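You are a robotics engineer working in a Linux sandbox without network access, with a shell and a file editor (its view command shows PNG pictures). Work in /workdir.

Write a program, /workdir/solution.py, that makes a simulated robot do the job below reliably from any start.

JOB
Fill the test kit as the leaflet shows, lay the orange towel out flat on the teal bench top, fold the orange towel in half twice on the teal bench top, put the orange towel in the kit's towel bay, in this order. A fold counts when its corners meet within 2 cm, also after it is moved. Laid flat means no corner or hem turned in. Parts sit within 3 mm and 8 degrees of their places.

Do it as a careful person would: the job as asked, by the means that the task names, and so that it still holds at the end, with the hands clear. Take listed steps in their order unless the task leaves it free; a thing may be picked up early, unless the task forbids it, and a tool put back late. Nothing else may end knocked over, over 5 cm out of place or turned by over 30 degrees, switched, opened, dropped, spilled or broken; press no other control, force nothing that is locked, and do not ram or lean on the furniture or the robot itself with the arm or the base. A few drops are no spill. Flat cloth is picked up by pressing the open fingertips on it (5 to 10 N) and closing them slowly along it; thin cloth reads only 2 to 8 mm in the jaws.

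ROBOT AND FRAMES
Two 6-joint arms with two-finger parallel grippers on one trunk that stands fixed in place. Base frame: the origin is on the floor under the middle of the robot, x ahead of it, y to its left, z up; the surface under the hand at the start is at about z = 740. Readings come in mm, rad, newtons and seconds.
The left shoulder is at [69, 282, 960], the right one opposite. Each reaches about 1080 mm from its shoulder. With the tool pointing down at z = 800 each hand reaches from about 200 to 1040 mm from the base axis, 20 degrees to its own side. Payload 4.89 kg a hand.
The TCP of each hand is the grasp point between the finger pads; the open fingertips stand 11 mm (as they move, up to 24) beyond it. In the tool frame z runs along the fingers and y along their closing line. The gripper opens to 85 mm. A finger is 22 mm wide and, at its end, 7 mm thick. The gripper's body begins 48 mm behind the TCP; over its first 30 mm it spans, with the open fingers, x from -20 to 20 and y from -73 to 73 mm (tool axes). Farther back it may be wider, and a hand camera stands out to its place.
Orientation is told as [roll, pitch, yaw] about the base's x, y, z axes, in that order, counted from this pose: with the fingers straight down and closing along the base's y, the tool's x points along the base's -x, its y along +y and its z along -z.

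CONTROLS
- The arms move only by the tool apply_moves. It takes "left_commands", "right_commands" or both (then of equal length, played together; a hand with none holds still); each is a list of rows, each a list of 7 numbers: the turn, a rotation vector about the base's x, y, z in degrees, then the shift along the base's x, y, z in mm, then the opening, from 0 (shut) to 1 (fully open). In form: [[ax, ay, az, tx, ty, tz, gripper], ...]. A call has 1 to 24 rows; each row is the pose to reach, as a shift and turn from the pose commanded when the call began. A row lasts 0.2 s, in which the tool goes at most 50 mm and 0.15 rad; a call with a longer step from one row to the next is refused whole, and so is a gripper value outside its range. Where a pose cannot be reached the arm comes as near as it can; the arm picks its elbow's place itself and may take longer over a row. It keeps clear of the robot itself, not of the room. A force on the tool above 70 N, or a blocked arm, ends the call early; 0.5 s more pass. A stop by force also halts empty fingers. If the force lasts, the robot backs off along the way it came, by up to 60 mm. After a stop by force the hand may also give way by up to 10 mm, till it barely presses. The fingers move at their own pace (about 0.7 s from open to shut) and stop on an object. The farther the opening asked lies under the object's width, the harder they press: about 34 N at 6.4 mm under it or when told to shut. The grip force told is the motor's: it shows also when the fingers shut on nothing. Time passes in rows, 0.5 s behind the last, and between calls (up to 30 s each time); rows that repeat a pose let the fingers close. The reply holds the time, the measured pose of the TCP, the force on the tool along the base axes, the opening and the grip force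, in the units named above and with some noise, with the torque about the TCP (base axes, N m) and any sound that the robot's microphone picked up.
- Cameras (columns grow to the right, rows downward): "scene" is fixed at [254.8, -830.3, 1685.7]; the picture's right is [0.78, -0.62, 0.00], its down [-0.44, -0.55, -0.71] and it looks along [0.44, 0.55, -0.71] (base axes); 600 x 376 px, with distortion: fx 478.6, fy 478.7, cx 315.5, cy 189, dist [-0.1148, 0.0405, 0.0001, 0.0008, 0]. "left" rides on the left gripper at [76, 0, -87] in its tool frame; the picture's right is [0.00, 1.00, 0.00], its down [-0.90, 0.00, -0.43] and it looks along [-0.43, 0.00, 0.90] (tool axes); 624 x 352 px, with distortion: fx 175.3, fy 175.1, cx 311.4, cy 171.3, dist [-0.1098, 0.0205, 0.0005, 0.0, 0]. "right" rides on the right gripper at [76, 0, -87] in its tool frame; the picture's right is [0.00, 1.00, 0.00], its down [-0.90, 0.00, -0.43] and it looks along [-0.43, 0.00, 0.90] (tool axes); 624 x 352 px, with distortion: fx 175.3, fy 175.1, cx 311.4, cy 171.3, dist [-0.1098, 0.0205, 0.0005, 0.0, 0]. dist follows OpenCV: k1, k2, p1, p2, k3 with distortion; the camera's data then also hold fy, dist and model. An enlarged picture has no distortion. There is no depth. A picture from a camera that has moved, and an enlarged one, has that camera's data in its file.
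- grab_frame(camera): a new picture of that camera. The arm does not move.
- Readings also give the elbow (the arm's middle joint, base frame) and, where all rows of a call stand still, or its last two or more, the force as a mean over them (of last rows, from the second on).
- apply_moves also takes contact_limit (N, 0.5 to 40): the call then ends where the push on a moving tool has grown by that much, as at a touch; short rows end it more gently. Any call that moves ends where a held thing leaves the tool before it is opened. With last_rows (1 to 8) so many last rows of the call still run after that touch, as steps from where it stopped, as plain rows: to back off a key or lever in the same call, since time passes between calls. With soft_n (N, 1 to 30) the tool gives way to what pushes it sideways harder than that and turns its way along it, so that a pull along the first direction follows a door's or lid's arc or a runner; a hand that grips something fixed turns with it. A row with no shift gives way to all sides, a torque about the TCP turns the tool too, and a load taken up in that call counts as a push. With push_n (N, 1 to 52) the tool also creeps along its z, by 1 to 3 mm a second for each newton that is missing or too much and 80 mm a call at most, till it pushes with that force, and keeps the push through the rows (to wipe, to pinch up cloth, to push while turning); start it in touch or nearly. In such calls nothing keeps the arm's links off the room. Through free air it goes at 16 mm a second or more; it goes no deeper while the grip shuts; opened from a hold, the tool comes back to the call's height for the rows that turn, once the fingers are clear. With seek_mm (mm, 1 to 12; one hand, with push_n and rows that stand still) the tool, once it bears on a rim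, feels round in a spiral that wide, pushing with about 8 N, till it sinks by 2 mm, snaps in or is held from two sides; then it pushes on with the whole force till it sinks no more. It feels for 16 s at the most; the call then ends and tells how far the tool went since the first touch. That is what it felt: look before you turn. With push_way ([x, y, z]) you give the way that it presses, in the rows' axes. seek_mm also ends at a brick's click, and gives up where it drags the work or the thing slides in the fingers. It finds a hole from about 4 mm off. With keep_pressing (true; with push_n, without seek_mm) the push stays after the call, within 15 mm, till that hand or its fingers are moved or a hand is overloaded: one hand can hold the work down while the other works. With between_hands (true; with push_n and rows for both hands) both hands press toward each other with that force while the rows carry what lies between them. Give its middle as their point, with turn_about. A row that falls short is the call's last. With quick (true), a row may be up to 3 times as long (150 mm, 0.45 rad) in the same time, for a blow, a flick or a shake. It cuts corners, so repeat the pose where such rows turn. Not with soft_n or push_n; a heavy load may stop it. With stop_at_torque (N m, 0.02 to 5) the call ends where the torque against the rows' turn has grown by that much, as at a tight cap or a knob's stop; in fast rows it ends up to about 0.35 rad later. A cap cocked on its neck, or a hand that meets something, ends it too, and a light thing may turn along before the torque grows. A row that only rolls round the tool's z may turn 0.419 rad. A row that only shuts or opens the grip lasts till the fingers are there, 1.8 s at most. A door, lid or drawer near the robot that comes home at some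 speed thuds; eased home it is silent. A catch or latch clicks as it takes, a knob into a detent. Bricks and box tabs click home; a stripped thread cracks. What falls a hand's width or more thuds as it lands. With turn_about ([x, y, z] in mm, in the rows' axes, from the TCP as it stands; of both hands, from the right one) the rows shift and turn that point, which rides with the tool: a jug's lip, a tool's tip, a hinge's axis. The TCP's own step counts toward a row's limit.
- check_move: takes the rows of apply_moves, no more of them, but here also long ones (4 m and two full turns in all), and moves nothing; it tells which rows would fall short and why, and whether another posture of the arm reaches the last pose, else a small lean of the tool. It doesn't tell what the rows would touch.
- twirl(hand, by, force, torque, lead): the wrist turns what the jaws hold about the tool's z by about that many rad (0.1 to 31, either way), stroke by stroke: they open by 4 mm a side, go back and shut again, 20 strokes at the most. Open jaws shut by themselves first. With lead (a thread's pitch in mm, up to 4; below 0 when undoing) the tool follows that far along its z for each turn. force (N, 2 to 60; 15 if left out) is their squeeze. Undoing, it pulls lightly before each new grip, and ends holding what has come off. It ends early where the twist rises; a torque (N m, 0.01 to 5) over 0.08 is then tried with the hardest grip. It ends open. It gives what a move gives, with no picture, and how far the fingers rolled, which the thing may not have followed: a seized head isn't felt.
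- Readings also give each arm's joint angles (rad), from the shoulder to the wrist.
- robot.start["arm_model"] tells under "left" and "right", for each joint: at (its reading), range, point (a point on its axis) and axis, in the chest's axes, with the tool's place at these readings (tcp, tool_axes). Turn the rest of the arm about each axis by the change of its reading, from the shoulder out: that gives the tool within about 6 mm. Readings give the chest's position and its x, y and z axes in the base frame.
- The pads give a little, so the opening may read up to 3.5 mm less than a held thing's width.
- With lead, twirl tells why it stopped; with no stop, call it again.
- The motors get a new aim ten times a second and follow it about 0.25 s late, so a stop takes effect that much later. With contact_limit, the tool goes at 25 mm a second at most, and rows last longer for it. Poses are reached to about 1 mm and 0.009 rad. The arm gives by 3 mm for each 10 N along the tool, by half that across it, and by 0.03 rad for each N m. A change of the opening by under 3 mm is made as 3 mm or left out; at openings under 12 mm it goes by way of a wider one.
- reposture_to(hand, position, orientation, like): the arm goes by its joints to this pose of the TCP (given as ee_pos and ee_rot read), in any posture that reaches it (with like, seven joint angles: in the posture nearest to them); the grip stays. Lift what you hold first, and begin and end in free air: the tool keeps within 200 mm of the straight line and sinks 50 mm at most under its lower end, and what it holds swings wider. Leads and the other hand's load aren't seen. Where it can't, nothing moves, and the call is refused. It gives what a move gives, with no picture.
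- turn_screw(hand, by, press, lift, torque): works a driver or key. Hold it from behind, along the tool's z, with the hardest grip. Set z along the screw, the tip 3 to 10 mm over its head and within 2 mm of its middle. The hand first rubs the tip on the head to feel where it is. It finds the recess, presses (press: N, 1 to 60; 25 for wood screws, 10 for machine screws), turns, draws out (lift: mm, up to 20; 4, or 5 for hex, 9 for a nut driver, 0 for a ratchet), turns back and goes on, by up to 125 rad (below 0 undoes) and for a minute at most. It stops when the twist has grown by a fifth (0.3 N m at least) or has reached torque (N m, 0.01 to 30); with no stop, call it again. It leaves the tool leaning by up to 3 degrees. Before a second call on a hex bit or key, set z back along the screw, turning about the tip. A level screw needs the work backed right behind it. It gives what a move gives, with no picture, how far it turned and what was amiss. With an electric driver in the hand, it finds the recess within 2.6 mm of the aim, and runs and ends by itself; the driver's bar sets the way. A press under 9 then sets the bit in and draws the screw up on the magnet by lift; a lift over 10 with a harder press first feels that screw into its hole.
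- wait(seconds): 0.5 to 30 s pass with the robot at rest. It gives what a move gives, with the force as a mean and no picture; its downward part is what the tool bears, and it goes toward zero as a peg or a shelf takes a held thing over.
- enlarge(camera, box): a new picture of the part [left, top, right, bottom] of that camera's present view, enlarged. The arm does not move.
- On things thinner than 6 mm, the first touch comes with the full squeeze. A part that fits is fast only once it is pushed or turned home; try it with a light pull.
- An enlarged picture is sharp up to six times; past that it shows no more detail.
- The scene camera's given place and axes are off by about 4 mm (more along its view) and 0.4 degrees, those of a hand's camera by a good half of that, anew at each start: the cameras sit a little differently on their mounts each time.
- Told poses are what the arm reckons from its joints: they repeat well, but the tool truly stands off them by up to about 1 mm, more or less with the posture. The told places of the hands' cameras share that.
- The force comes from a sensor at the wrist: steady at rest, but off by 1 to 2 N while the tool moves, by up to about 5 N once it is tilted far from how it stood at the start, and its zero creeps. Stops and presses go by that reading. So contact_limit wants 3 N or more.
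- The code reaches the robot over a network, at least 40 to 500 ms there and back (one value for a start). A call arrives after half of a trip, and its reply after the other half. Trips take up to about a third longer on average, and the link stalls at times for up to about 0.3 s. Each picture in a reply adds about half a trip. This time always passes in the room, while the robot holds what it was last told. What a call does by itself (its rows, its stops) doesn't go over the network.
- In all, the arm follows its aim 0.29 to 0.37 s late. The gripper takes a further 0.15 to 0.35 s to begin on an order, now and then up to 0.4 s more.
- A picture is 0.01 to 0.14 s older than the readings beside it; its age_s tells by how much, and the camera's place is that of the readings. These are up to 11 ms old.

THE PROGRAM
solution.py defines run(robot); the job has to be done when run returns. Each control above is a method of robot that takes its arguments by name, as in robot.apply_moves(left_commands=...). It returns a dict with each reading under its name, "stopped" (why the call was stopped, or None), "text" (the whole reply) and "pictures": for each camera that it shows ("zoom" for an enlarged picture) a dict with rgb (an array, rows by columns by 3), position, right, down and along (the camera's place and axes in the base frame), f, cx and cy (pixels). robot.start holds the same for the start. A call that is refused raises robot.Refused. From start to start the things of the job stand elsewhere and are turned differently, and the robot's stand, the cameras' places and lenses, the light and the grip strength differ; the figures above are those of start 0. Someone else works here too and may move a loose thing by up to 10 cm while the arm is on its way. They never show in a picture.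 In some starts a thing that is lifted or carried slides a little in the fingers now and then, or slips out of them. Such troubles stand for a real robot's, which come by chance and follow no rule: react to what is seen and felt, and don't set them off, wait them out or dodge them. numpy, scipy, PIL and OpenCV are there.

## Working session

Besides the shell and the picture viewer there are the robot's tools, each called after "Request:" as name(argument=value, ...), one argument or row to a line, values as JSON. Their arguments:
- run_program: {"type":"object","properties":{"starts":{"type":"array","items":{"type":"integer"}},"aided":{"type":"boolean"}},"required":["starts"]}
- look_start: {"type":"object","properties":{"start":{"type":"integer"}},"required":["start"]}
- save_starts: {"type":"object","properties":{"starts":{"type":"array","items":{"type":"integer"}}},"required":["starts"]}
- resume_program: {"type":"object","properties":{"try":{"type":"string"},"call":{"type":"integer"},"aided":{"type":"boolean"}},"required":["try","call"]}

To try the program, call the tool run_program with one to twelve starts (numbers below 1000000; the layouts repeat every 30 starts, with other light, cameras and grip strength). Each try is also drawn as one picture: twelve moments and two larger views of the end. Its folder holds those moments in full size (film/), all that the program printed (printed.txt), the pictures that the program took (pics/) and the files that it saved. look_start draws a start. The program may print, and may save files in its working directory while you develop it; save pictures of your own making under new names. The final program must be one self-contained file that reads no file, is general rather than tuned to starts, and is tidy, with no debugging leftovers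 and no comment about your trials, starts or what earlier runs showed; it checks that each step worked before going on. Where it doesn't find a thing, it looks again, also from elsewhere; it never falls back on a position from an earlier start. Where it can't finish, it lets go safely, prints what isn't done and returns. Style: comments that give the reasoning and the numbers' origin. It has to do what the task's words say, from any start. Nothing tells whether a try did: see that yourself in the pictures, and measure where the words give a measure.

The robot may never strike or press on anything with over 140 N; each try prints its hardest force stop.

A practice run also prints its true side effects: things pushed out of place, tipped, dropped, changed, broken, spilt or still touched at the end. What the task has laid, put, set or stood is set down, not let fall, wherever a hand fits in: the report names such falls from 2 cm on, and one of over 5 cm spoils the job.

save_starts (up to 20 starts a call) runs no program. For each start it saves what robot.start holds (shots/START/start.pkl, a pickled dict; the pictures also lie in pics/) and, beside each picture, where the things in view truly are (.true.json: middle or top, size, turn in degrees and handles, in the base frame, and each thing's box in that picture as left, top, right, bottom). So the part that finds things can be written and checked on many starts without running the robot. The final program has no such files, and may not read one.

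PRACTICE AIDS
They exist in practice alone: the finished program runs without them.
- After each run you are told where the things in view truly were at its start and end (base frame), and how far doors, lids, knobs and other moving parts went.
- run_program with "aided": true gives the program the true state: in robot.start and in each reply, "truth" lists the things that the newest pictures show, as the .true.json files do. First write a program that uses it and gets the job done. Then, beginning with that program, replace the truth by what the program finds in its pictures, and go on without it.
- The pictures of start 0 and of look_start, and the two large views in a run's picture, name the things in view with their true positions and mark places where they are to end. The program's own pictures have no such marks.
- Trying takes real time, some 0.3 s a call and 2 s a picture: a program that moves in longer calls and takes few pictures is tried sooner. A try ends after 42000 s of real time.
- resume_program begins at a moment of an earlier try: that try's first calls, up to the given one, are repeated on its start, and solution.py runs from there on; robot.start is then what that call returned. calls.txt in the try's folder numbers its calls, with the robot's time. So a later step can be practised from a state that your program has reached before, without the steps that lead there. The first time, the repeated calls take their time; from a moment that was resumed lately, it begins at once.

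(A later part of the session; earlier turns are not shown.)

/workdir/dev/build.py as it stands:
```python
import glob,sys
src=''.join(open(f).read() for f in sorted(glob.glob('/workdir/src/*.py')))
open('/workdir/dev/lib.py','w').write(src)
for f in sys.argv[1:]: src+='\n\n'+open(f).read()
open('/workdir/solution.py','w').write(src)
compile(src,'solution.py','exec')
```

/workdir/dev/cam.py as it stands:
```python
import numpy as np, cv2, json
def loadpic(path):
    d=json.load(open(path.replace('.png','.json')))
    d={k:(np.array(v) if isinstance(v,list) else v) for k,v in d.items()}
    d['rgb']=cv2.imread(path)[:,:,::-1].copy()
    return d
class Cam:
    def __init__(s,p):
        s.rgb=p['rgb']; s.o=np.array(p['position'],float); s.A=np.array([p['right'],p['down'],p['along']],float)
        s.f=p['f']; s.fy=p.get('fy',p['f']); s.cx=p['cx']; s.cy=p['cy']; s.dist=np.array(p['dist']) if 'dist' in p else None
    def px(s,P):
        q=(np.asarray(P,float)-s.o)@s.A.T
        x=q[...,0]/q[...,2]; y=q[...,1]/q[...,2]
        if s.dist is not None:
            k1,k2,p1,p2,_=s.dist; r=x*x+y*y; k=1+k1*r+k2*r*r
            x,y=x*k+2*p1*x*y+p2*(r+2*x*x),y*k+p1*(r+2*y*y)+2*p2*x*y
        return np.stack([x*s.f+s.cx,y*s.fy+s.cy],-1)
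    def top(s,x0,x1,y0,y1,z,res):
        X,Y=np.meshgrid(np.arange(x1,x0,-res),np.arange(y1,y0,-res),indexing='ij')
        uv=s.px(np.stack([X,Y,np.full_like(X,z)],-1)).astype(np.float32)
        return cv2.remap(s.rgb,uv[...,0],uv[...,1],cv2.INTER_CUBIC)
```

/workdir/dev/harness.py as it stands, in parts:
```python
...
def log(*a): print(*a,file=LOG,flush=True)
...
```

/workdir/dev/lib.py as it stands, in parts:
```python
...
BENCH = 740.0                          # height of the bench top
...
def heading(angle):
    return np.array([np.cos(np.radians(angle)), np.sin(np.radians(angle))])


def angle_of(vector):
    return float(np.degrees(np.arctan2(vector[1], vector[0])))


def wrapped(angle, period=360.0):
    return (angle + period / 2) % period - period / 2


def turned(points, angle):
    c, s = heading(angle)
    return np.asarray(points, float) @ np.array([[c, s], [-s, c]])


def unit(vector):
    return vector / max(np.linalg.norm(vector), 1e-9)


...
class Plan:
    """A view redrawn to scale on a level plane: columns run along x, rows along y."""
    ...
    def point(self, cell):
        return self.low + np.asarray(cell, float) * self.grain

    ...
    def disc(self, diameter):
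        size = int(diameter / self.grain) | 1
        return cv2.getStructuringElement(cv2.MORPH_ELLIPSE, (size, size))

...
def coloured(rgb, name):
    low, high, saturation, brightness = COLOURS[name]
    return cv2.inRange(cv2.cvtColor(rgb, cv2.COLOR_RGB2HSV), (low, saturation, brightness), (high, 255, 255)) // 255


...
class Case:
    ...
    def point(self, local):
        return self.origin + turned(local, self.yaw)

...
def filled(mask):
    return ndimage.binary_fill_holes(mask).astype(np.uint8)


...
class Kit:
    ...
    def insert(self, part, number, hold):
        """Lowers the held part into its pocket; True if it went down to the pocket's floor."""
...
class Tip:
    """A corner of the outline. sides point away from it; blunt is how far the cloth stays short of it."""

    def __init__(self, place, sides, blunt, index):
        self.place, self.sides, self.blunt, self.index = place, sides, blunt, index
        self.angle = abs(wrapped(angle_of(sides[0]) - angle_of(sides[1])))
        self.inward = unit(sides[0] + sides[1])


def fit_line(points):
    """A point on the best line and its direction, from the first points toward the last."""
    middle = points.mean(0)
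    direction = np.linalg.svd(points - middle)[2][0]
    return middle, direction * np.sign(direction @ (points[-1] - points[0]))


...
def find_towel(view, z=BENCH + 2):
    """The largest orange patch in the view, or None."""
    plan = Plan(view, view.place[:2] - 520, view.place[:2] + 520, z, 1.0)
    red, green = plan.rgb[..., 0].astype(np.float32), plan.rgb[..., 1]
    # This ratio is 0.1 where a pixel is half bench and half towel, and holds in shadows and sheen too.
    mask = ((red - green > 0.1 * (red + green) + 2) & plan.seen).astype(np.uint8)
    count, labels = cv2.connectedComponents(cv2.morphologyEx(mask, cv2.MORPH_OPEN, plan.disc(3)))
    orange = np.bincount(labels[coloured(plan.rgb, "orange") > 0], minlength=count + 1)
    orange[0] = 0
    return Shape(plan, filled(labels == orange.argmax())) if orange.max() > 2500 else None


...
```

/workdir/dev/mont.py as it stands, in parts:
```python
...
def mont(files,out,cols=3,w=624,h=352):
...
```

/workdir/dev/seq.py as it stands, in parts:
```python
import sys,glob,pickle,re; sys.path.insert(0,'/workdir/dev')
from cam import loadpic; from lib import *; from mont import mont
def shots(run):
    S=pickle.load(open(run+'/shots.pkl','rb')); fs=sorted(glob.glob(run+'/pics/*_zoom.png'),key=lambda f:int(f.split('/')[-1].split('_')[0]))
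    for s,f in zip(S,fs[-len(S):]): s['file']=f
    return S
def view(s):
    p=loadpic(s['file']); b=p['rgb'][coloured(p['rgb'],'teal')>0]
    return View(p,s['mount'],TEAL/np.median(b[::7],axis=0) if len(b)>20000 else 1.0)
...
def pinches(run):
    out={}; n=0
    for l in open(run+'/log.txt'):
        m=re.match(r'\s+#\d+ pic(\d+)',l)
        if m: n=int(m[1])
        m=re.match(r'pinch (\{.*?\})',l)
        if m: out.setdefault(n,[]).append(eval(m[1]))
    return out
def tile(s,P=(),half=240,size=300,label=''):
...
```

View /workdir/out/a.png

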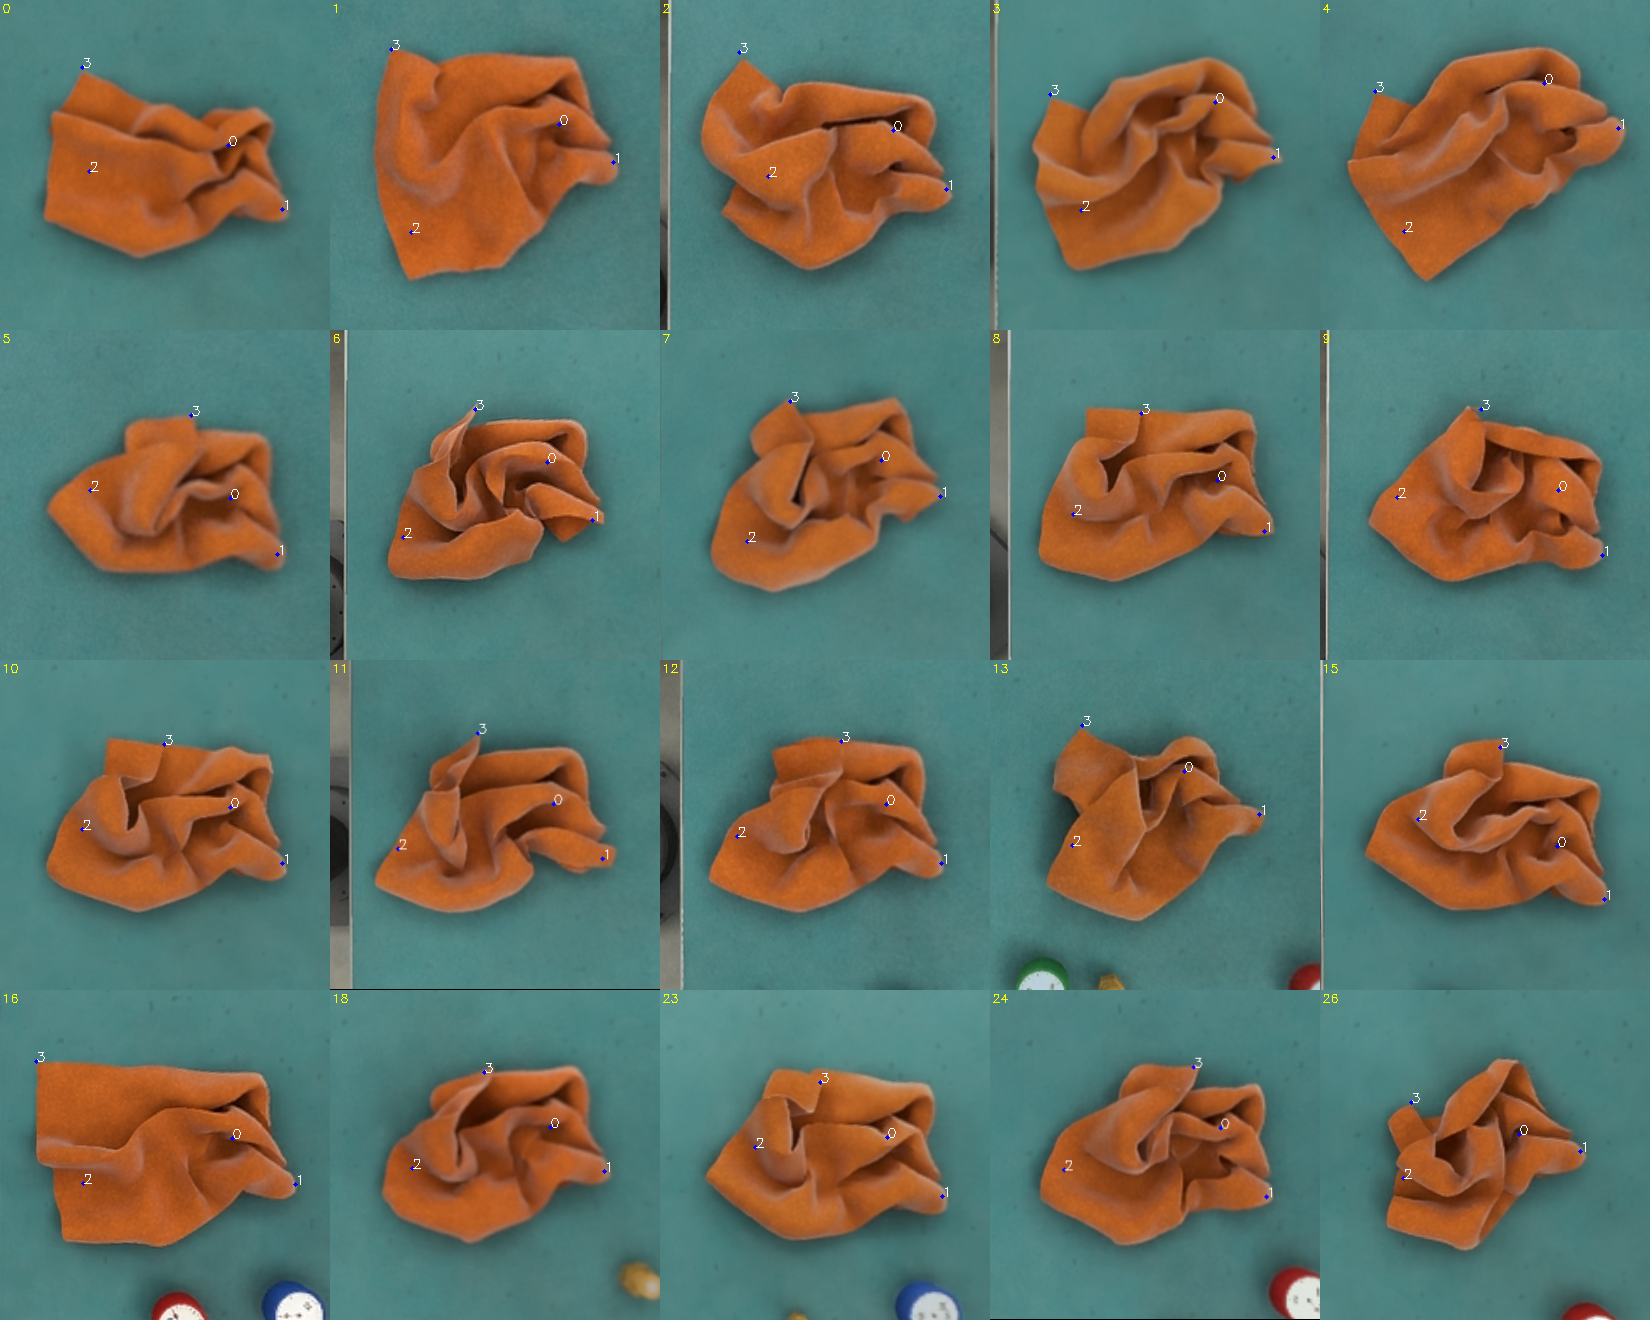

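```bash
cd /workdir && python3 dev/seq.py 6 runs/012_start4 runs/012_start11 runs/012_start6 runs/012_start2 runs/012_start5
```

```text
(no output)
```

View /workdir/out/a.png

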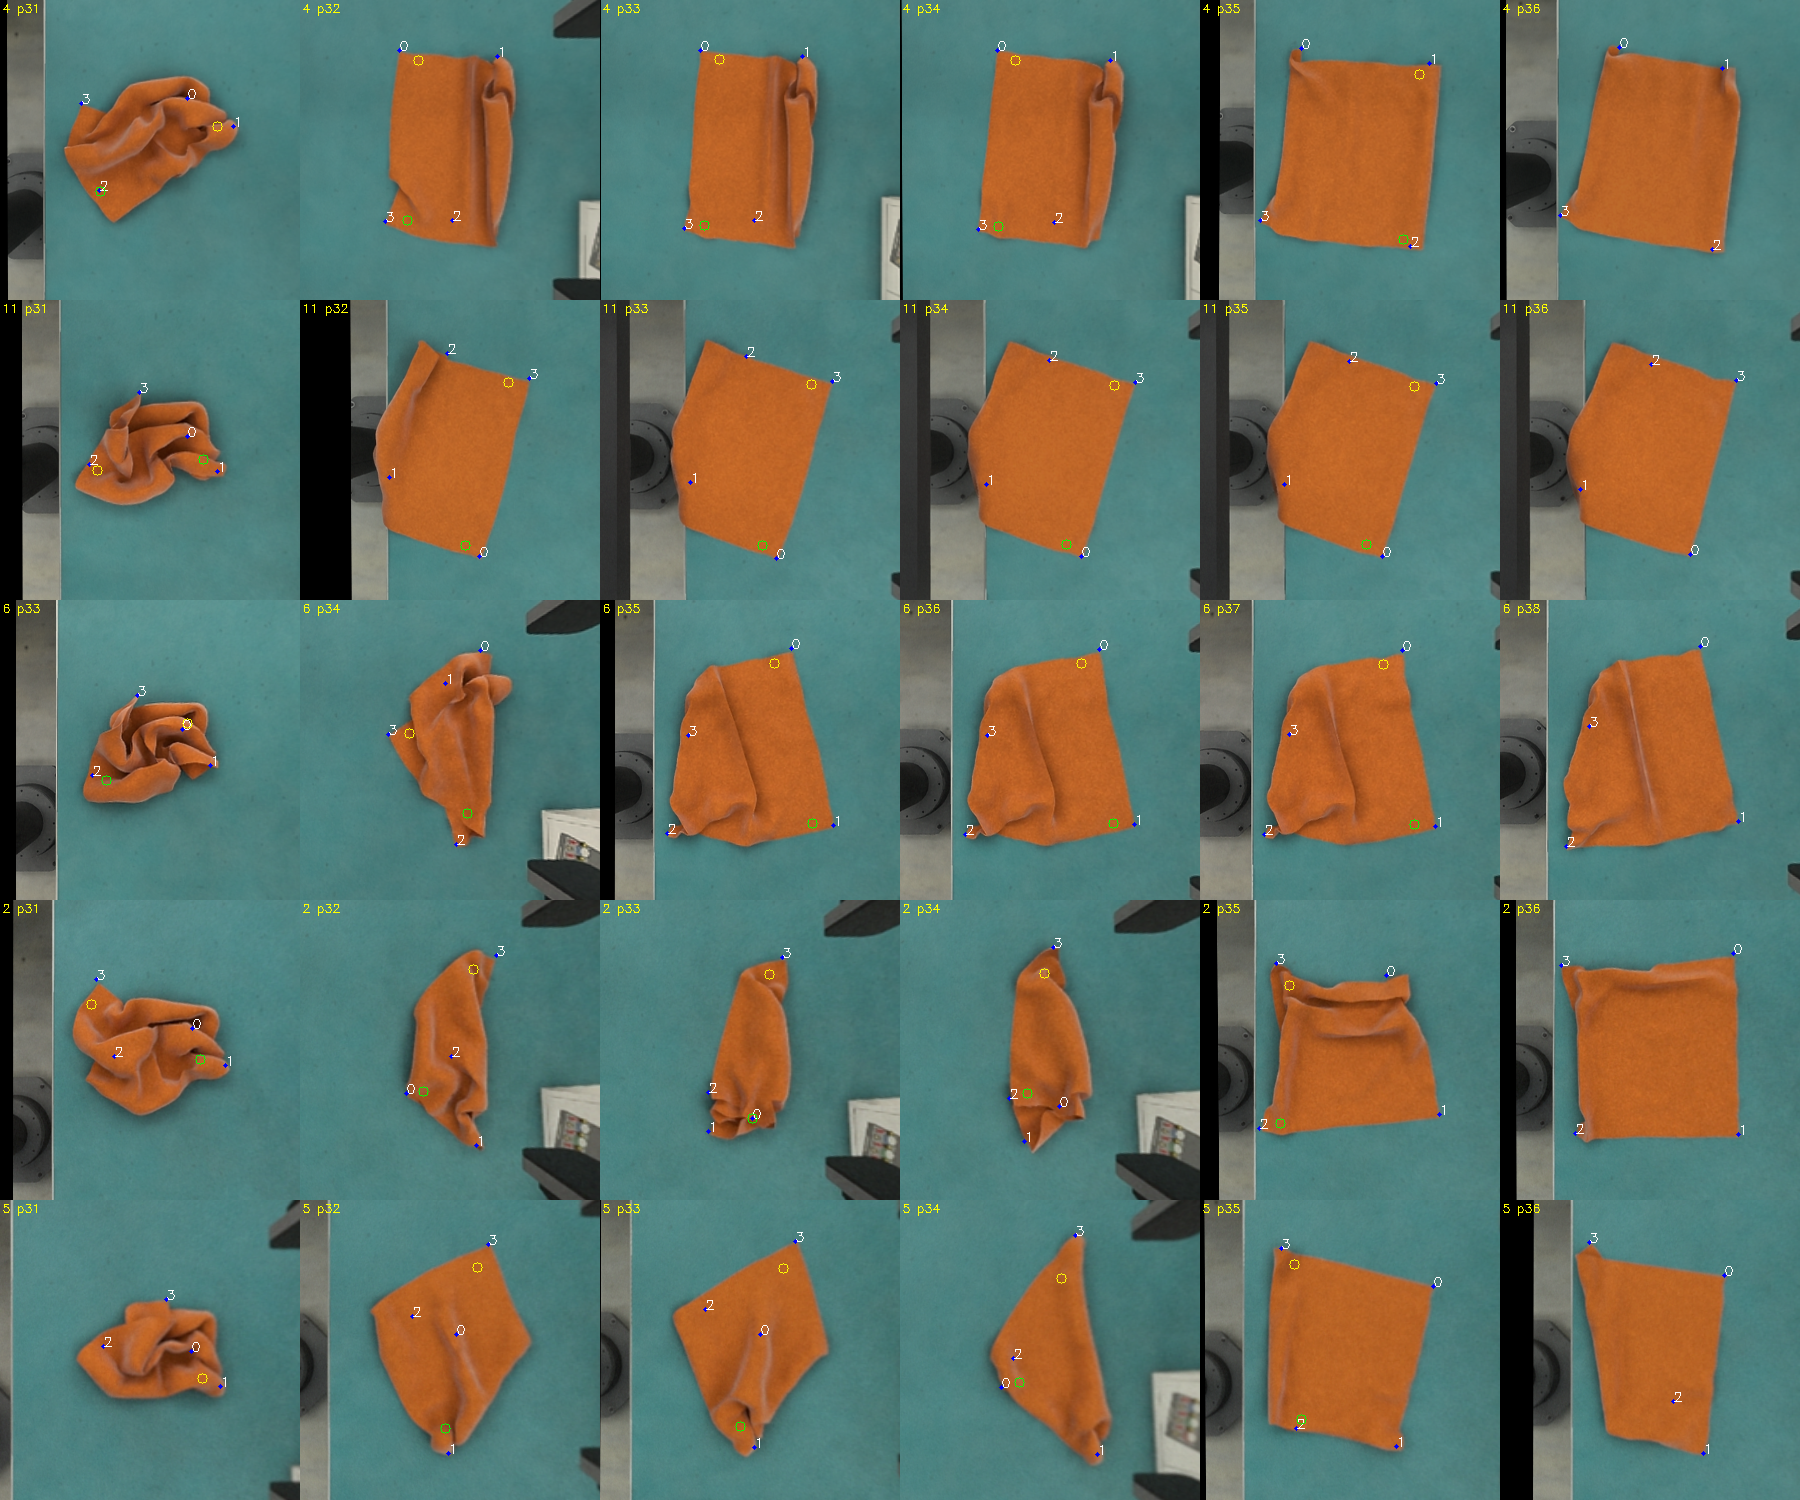

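```bash
cd /workdir
cp src/60_towel.py dev/old_60_towel.txt
cat > src/50_towel_vision.py <<'E'


# ---------------------------------------------------------------- seeing the towel

SIDE = 300.0     # of the square towel


class Tip:
    """A corner of the outline. sides point away from it; blunt is how far the cloth stays short of it."""

    def __init__(self, place, sides, blunt, index):
        self.place, self.sides, self.blunt, self.index = place, sides, blunt, index
        self.angle = abs(wrapped(angle_of(sides[0]) - angle_of(sides[1])))
        self.inward = unit(sides[0] + sides[1])
        self.square = abs(self.angle - 90) < 14 and blunt < 3.5


class Edge:
    """The stretch of outline from one tip to another; bulge and dent are how far it leaves their chord."""

    def __init__(self, shape, first, second):
        self.tips = first, second
        chord = second.place - first.place
        self.length, self.middle = np.linalg.norm(chord), (first.place + second.place) / 2
        self.outward = turned(unit(chord), 90)
        path = shape.along(first.index, np.arange((second.index - first.index) % len(shape.outline)))
        offsets = (path - self.middle) @ self.outward
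        self.bulge, self.dent = max(offsets.max(), 0), max(-offsets.min(), 0)
        self.hem = 0.92 * SIDE < self.length < 1.04 * SIDE and first.square and second.square and self.bulge < 12


def fit_line(points):
    """A point on the best line and its direction, from the first points toward the last."""
    middle = points.mean(0)
    direction = np.linalg.svd(points - middle, full_matrices=False)[2][0]
    return middle, direction * np.sign(direction @ (points[-1] - points[0]))


def cross(a, b):
    return a[..., 0] * b[..., 1] - a[..., 1] * b[..., 0]


def meet(first, second):
    (p, u), (q, v) = first, second
    return p + u * cross(q - p, v) / cross(u, v)


class Shape:
    """The towel's outline from above, clockwise, with a point for each mm of its length."""

    def __init__(self, plan, mask):
        self.plan, self.mask = plan, mask
        self.share = mask.sum() * plan.grain ** 2 / SIDE ** 2
        self.middle = plan.point(np.argwhere(mask).mean(0)[::-1])
        self.whole = bool(plan.seen[cv2.dilate(mask, plan.disc(7)) > 0].all())
        ring = plan.point(max(cv2.findContours(mask, cv2.RETR_EXTERNAL, cv2.CHAIN_APPROX_NONE)[0], key=len)[:, 0])
        ring = ndimage.gaussian_filter1d(ring, 1.0, axis=0, mode="wrap")
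        run = np.concatenate([[0], np.cumsum(np.linalg.norm(np.diff(ring, axis=0), axis=1))])
        self.outline = np.stack([np.interp(np.arange(run[-1]), run, ring[:, k]) for k in (0, 1)], -1)
        self.tips = self.find_tips()

    def along(self, index, steps):
        return self.outline[(index + np.asarray(steps)) % len(self.outline)]

    def find_tips(self):
        back, ahead = (np.roll(self.outline, steps, 0) - self.outline for steps in (14, -14))
        bend = 180 - np.degrees(np.arctan2(cross(back, ahead), (back * ahead).sum(1))) % 360
        tips = []
        for index in np.flatnonzero((bend > 35) & (bend == ndimage.maximum_filter1d(bend, 25, mode="wrap"))):
            lines = [fit_line(self.along(index, way * np.arange(5, 24))) for way in (-1, 1)]
            sharp = abs(cross(lines[0][1], lines[1][1])) > 0.3
            place = meet(*lines) if sharp else self.outline[index]
            blunt = np.linalg.norm(self.along(index, np.arange(-8, 9)) - place, axis=1).min()
            tips.append(Tip(place if blunt < 6 else self.outline[index], [u for _, u in lines], blunt, index))
        return tips

    def edges(self):
        return [Edge(self, a, b) for a in self.tips for b in self.tips if a is not b]

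    def farthest(self, direction):
        return self.outline[(self.outline @ direction).argmax()]

    def seat(self, point, closing, reach, breadth=10.0):
        """The place nearest to the point where a strip that long and broad each way lies on the cloth."""
        size = int(np.hypot(reach, breadth) / self.plan.grain) + 1
        offsets = np.stack(np.meshgrid(*[np.arange(-size, size + 1) * self.plan.grain] * 2), -1)
        footprint = (np.abs(offsets @ closing) <= reach) & (np.abs(cross(offsets, closing)) <= breadth)
        places = self.plan.point(np.argwhere(cv2.erode(self.mask, footprint.astype(np.uint8)))[:, ::-1])
        return places[np.linalg.norm(places - point, axis=1).argmin()] if len(places) else self.middle

    def corners(self):
        """The four points of the outline that lie farthest toward the corners of the least rectangle round it."""
        turn = wrapped(cv2.minAreaRect(self.outline.astype(np.float32))[2], 90)
        points = [self.farthest(heading(turn + 45 - 90 * k)) for k in range(4)]
        return np.array([next((t.place for t in self.tips if np.linalg.norm(t.place - p) < 7), p) for p in points])

    def sides(self):
        corners = self.corners()
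        return np.linalg.norm(corners - np.roll(corners, -1, 0), axis=1)


def orange_mask(rgb):
    """This ratio is 0.1 where a pixel is half bench and half towel, and holds in shadows and sheen too."""
    red, green = rgb[..., 0].astype(np.float32), rgb[..., 1]
    return (red - green > 0.1 * (red + green) + 2).astype(np.uint8)


def find_towel(view, z=BENCH + 2):
    """The largest orange patch in the view, or None."""
    plan = Plan(view, view.place[:2] - 520, view.place[:2] + 520, z, 1.0)
    mask = orange_mask(plan.rgb) & plan.seen
    count, labels = cv2.connectedComponents(cv2.morphologyEx(mask, cv2.MORPH_OPEN, plan.disc(3)))
    orange = np.bincount(labels[coloured(plan.rgb, "orange") > 0], minlength=count + 1)
    orange[0] = 0
    return Shape(plan, filled(labels == orange.argmax())) if orange.max() > 2500 else None


def find_front_edge(view):
    """The x at which the bench top begins, or None if the view does not reach that far back."""
    plan = Plan(view, view.place[:2] - (260, 330), view.place[:2] + (300, 330), BENCH, 2.0)
    teal = cv2.morphologyEx(coloured(plan.rgb, "teal") & plan.seen, cv2.MORPH_OPEN, plan.disc(11))
    first = teal.argmax(1)
    rows = np.flatnonzero(teal.any(1) & (first > 4) & plan.seen[np.arange(len(first)), first - 4])
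    if len(rows) < 40:
        return None
    # Where the towel covers the edge the teal begins later, never earlier.
    return float(plan.point([np.percentile(first[rows], 15), 0])[0])
E
cat > dev/t4.py <<'E'
import sys; sys.path.insert(0,'/workdir/dev')
from seq import *
def cost(e):
    return (max(290-e.length,0)*0.8+max(e.length-305,0)*4+1.5*e.bulge+0.3*e.dent+sum(0 if t.square else 35 for t in e.tips)-20*e.outward[0]+(1000 if e.length<170 else 0))
ims=[]
for run in sys.argv[1:]:
    S=shots(run); fr=[l for l in open(run+'/log.txt') if l.startswith('front')]
    last=None; est=[]
    for i,s in enumerate(S):
        if s['tag']!='observe': continue
        v=view(s); sh=find_towel(v); C=corners(s); est.append(find_front_edge(v))
        if sh is None or (last is not None and np.abs(C-last).max()<25): continue
        last=C
        e=min(sh.edges(),key=cost)
        im=tile(s,[{'left':e.tips[0].place,'right':e.tips[1].place}],size=240,label=f"{run.split('start')[1]} {sh.share:.2f} c{cost(e):.0f} {'HEM' if e.hem else ''}")
        ims.append(im)
    print(run[5:],fr[0].split()[1][:5] if fr else '',[x and round(x) for x in est])
mont(ims,'/workdir/out/a.png',8,240,240)
E
python3 dev/build.py && python3 dev/t4.py runs/012_start{0,1,2,3,4,5,6,7,8,9,10,11} runs/010_start{12,13,15,16,18,23,24,26}
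```

```text
012_start0 359.7 [355, 354, None, None, 355, None]
012_start1 310.9 [306, 306, 306, 306, 305, 305]
012_start2 360.4 [358, 357, 359, 357, 358, 358]
012_start3 412.1 [406, 406, 406, 406, 407, 406]
012_start4 261.3 [252, 253, None, None, 253, 254]
012_start5 409.8 [408, 407, 407, 407, 406, 406]
012_start6 309.0 [306, 306, 306, 306, 307, 306]
012_start7 360.5 [354, 354, 355, 353, None, 354]
012_start8 410.3 [405, 404, 404, 404, 404, 404]
012_start9 411.1 [400, 401, None, None, None, 401]
012_start10 411.2 [404, 402, 403, 403, 403, 403]
012_start11 262.0 [255, 256, 255, 256, 256, 254]
010_start12  [355, 355, 356, 356, 356]
010_start13  [304]
010_start15  [404, 404, 405, None, 404]
010_start16  [354]
010_start18  [306, 306, 306, 308, 307]
010_start23  [405]
010_start24  [305, 304, 306, 307, 308]
010_start26  [404, 405, 404, 405, 405, 406]
```

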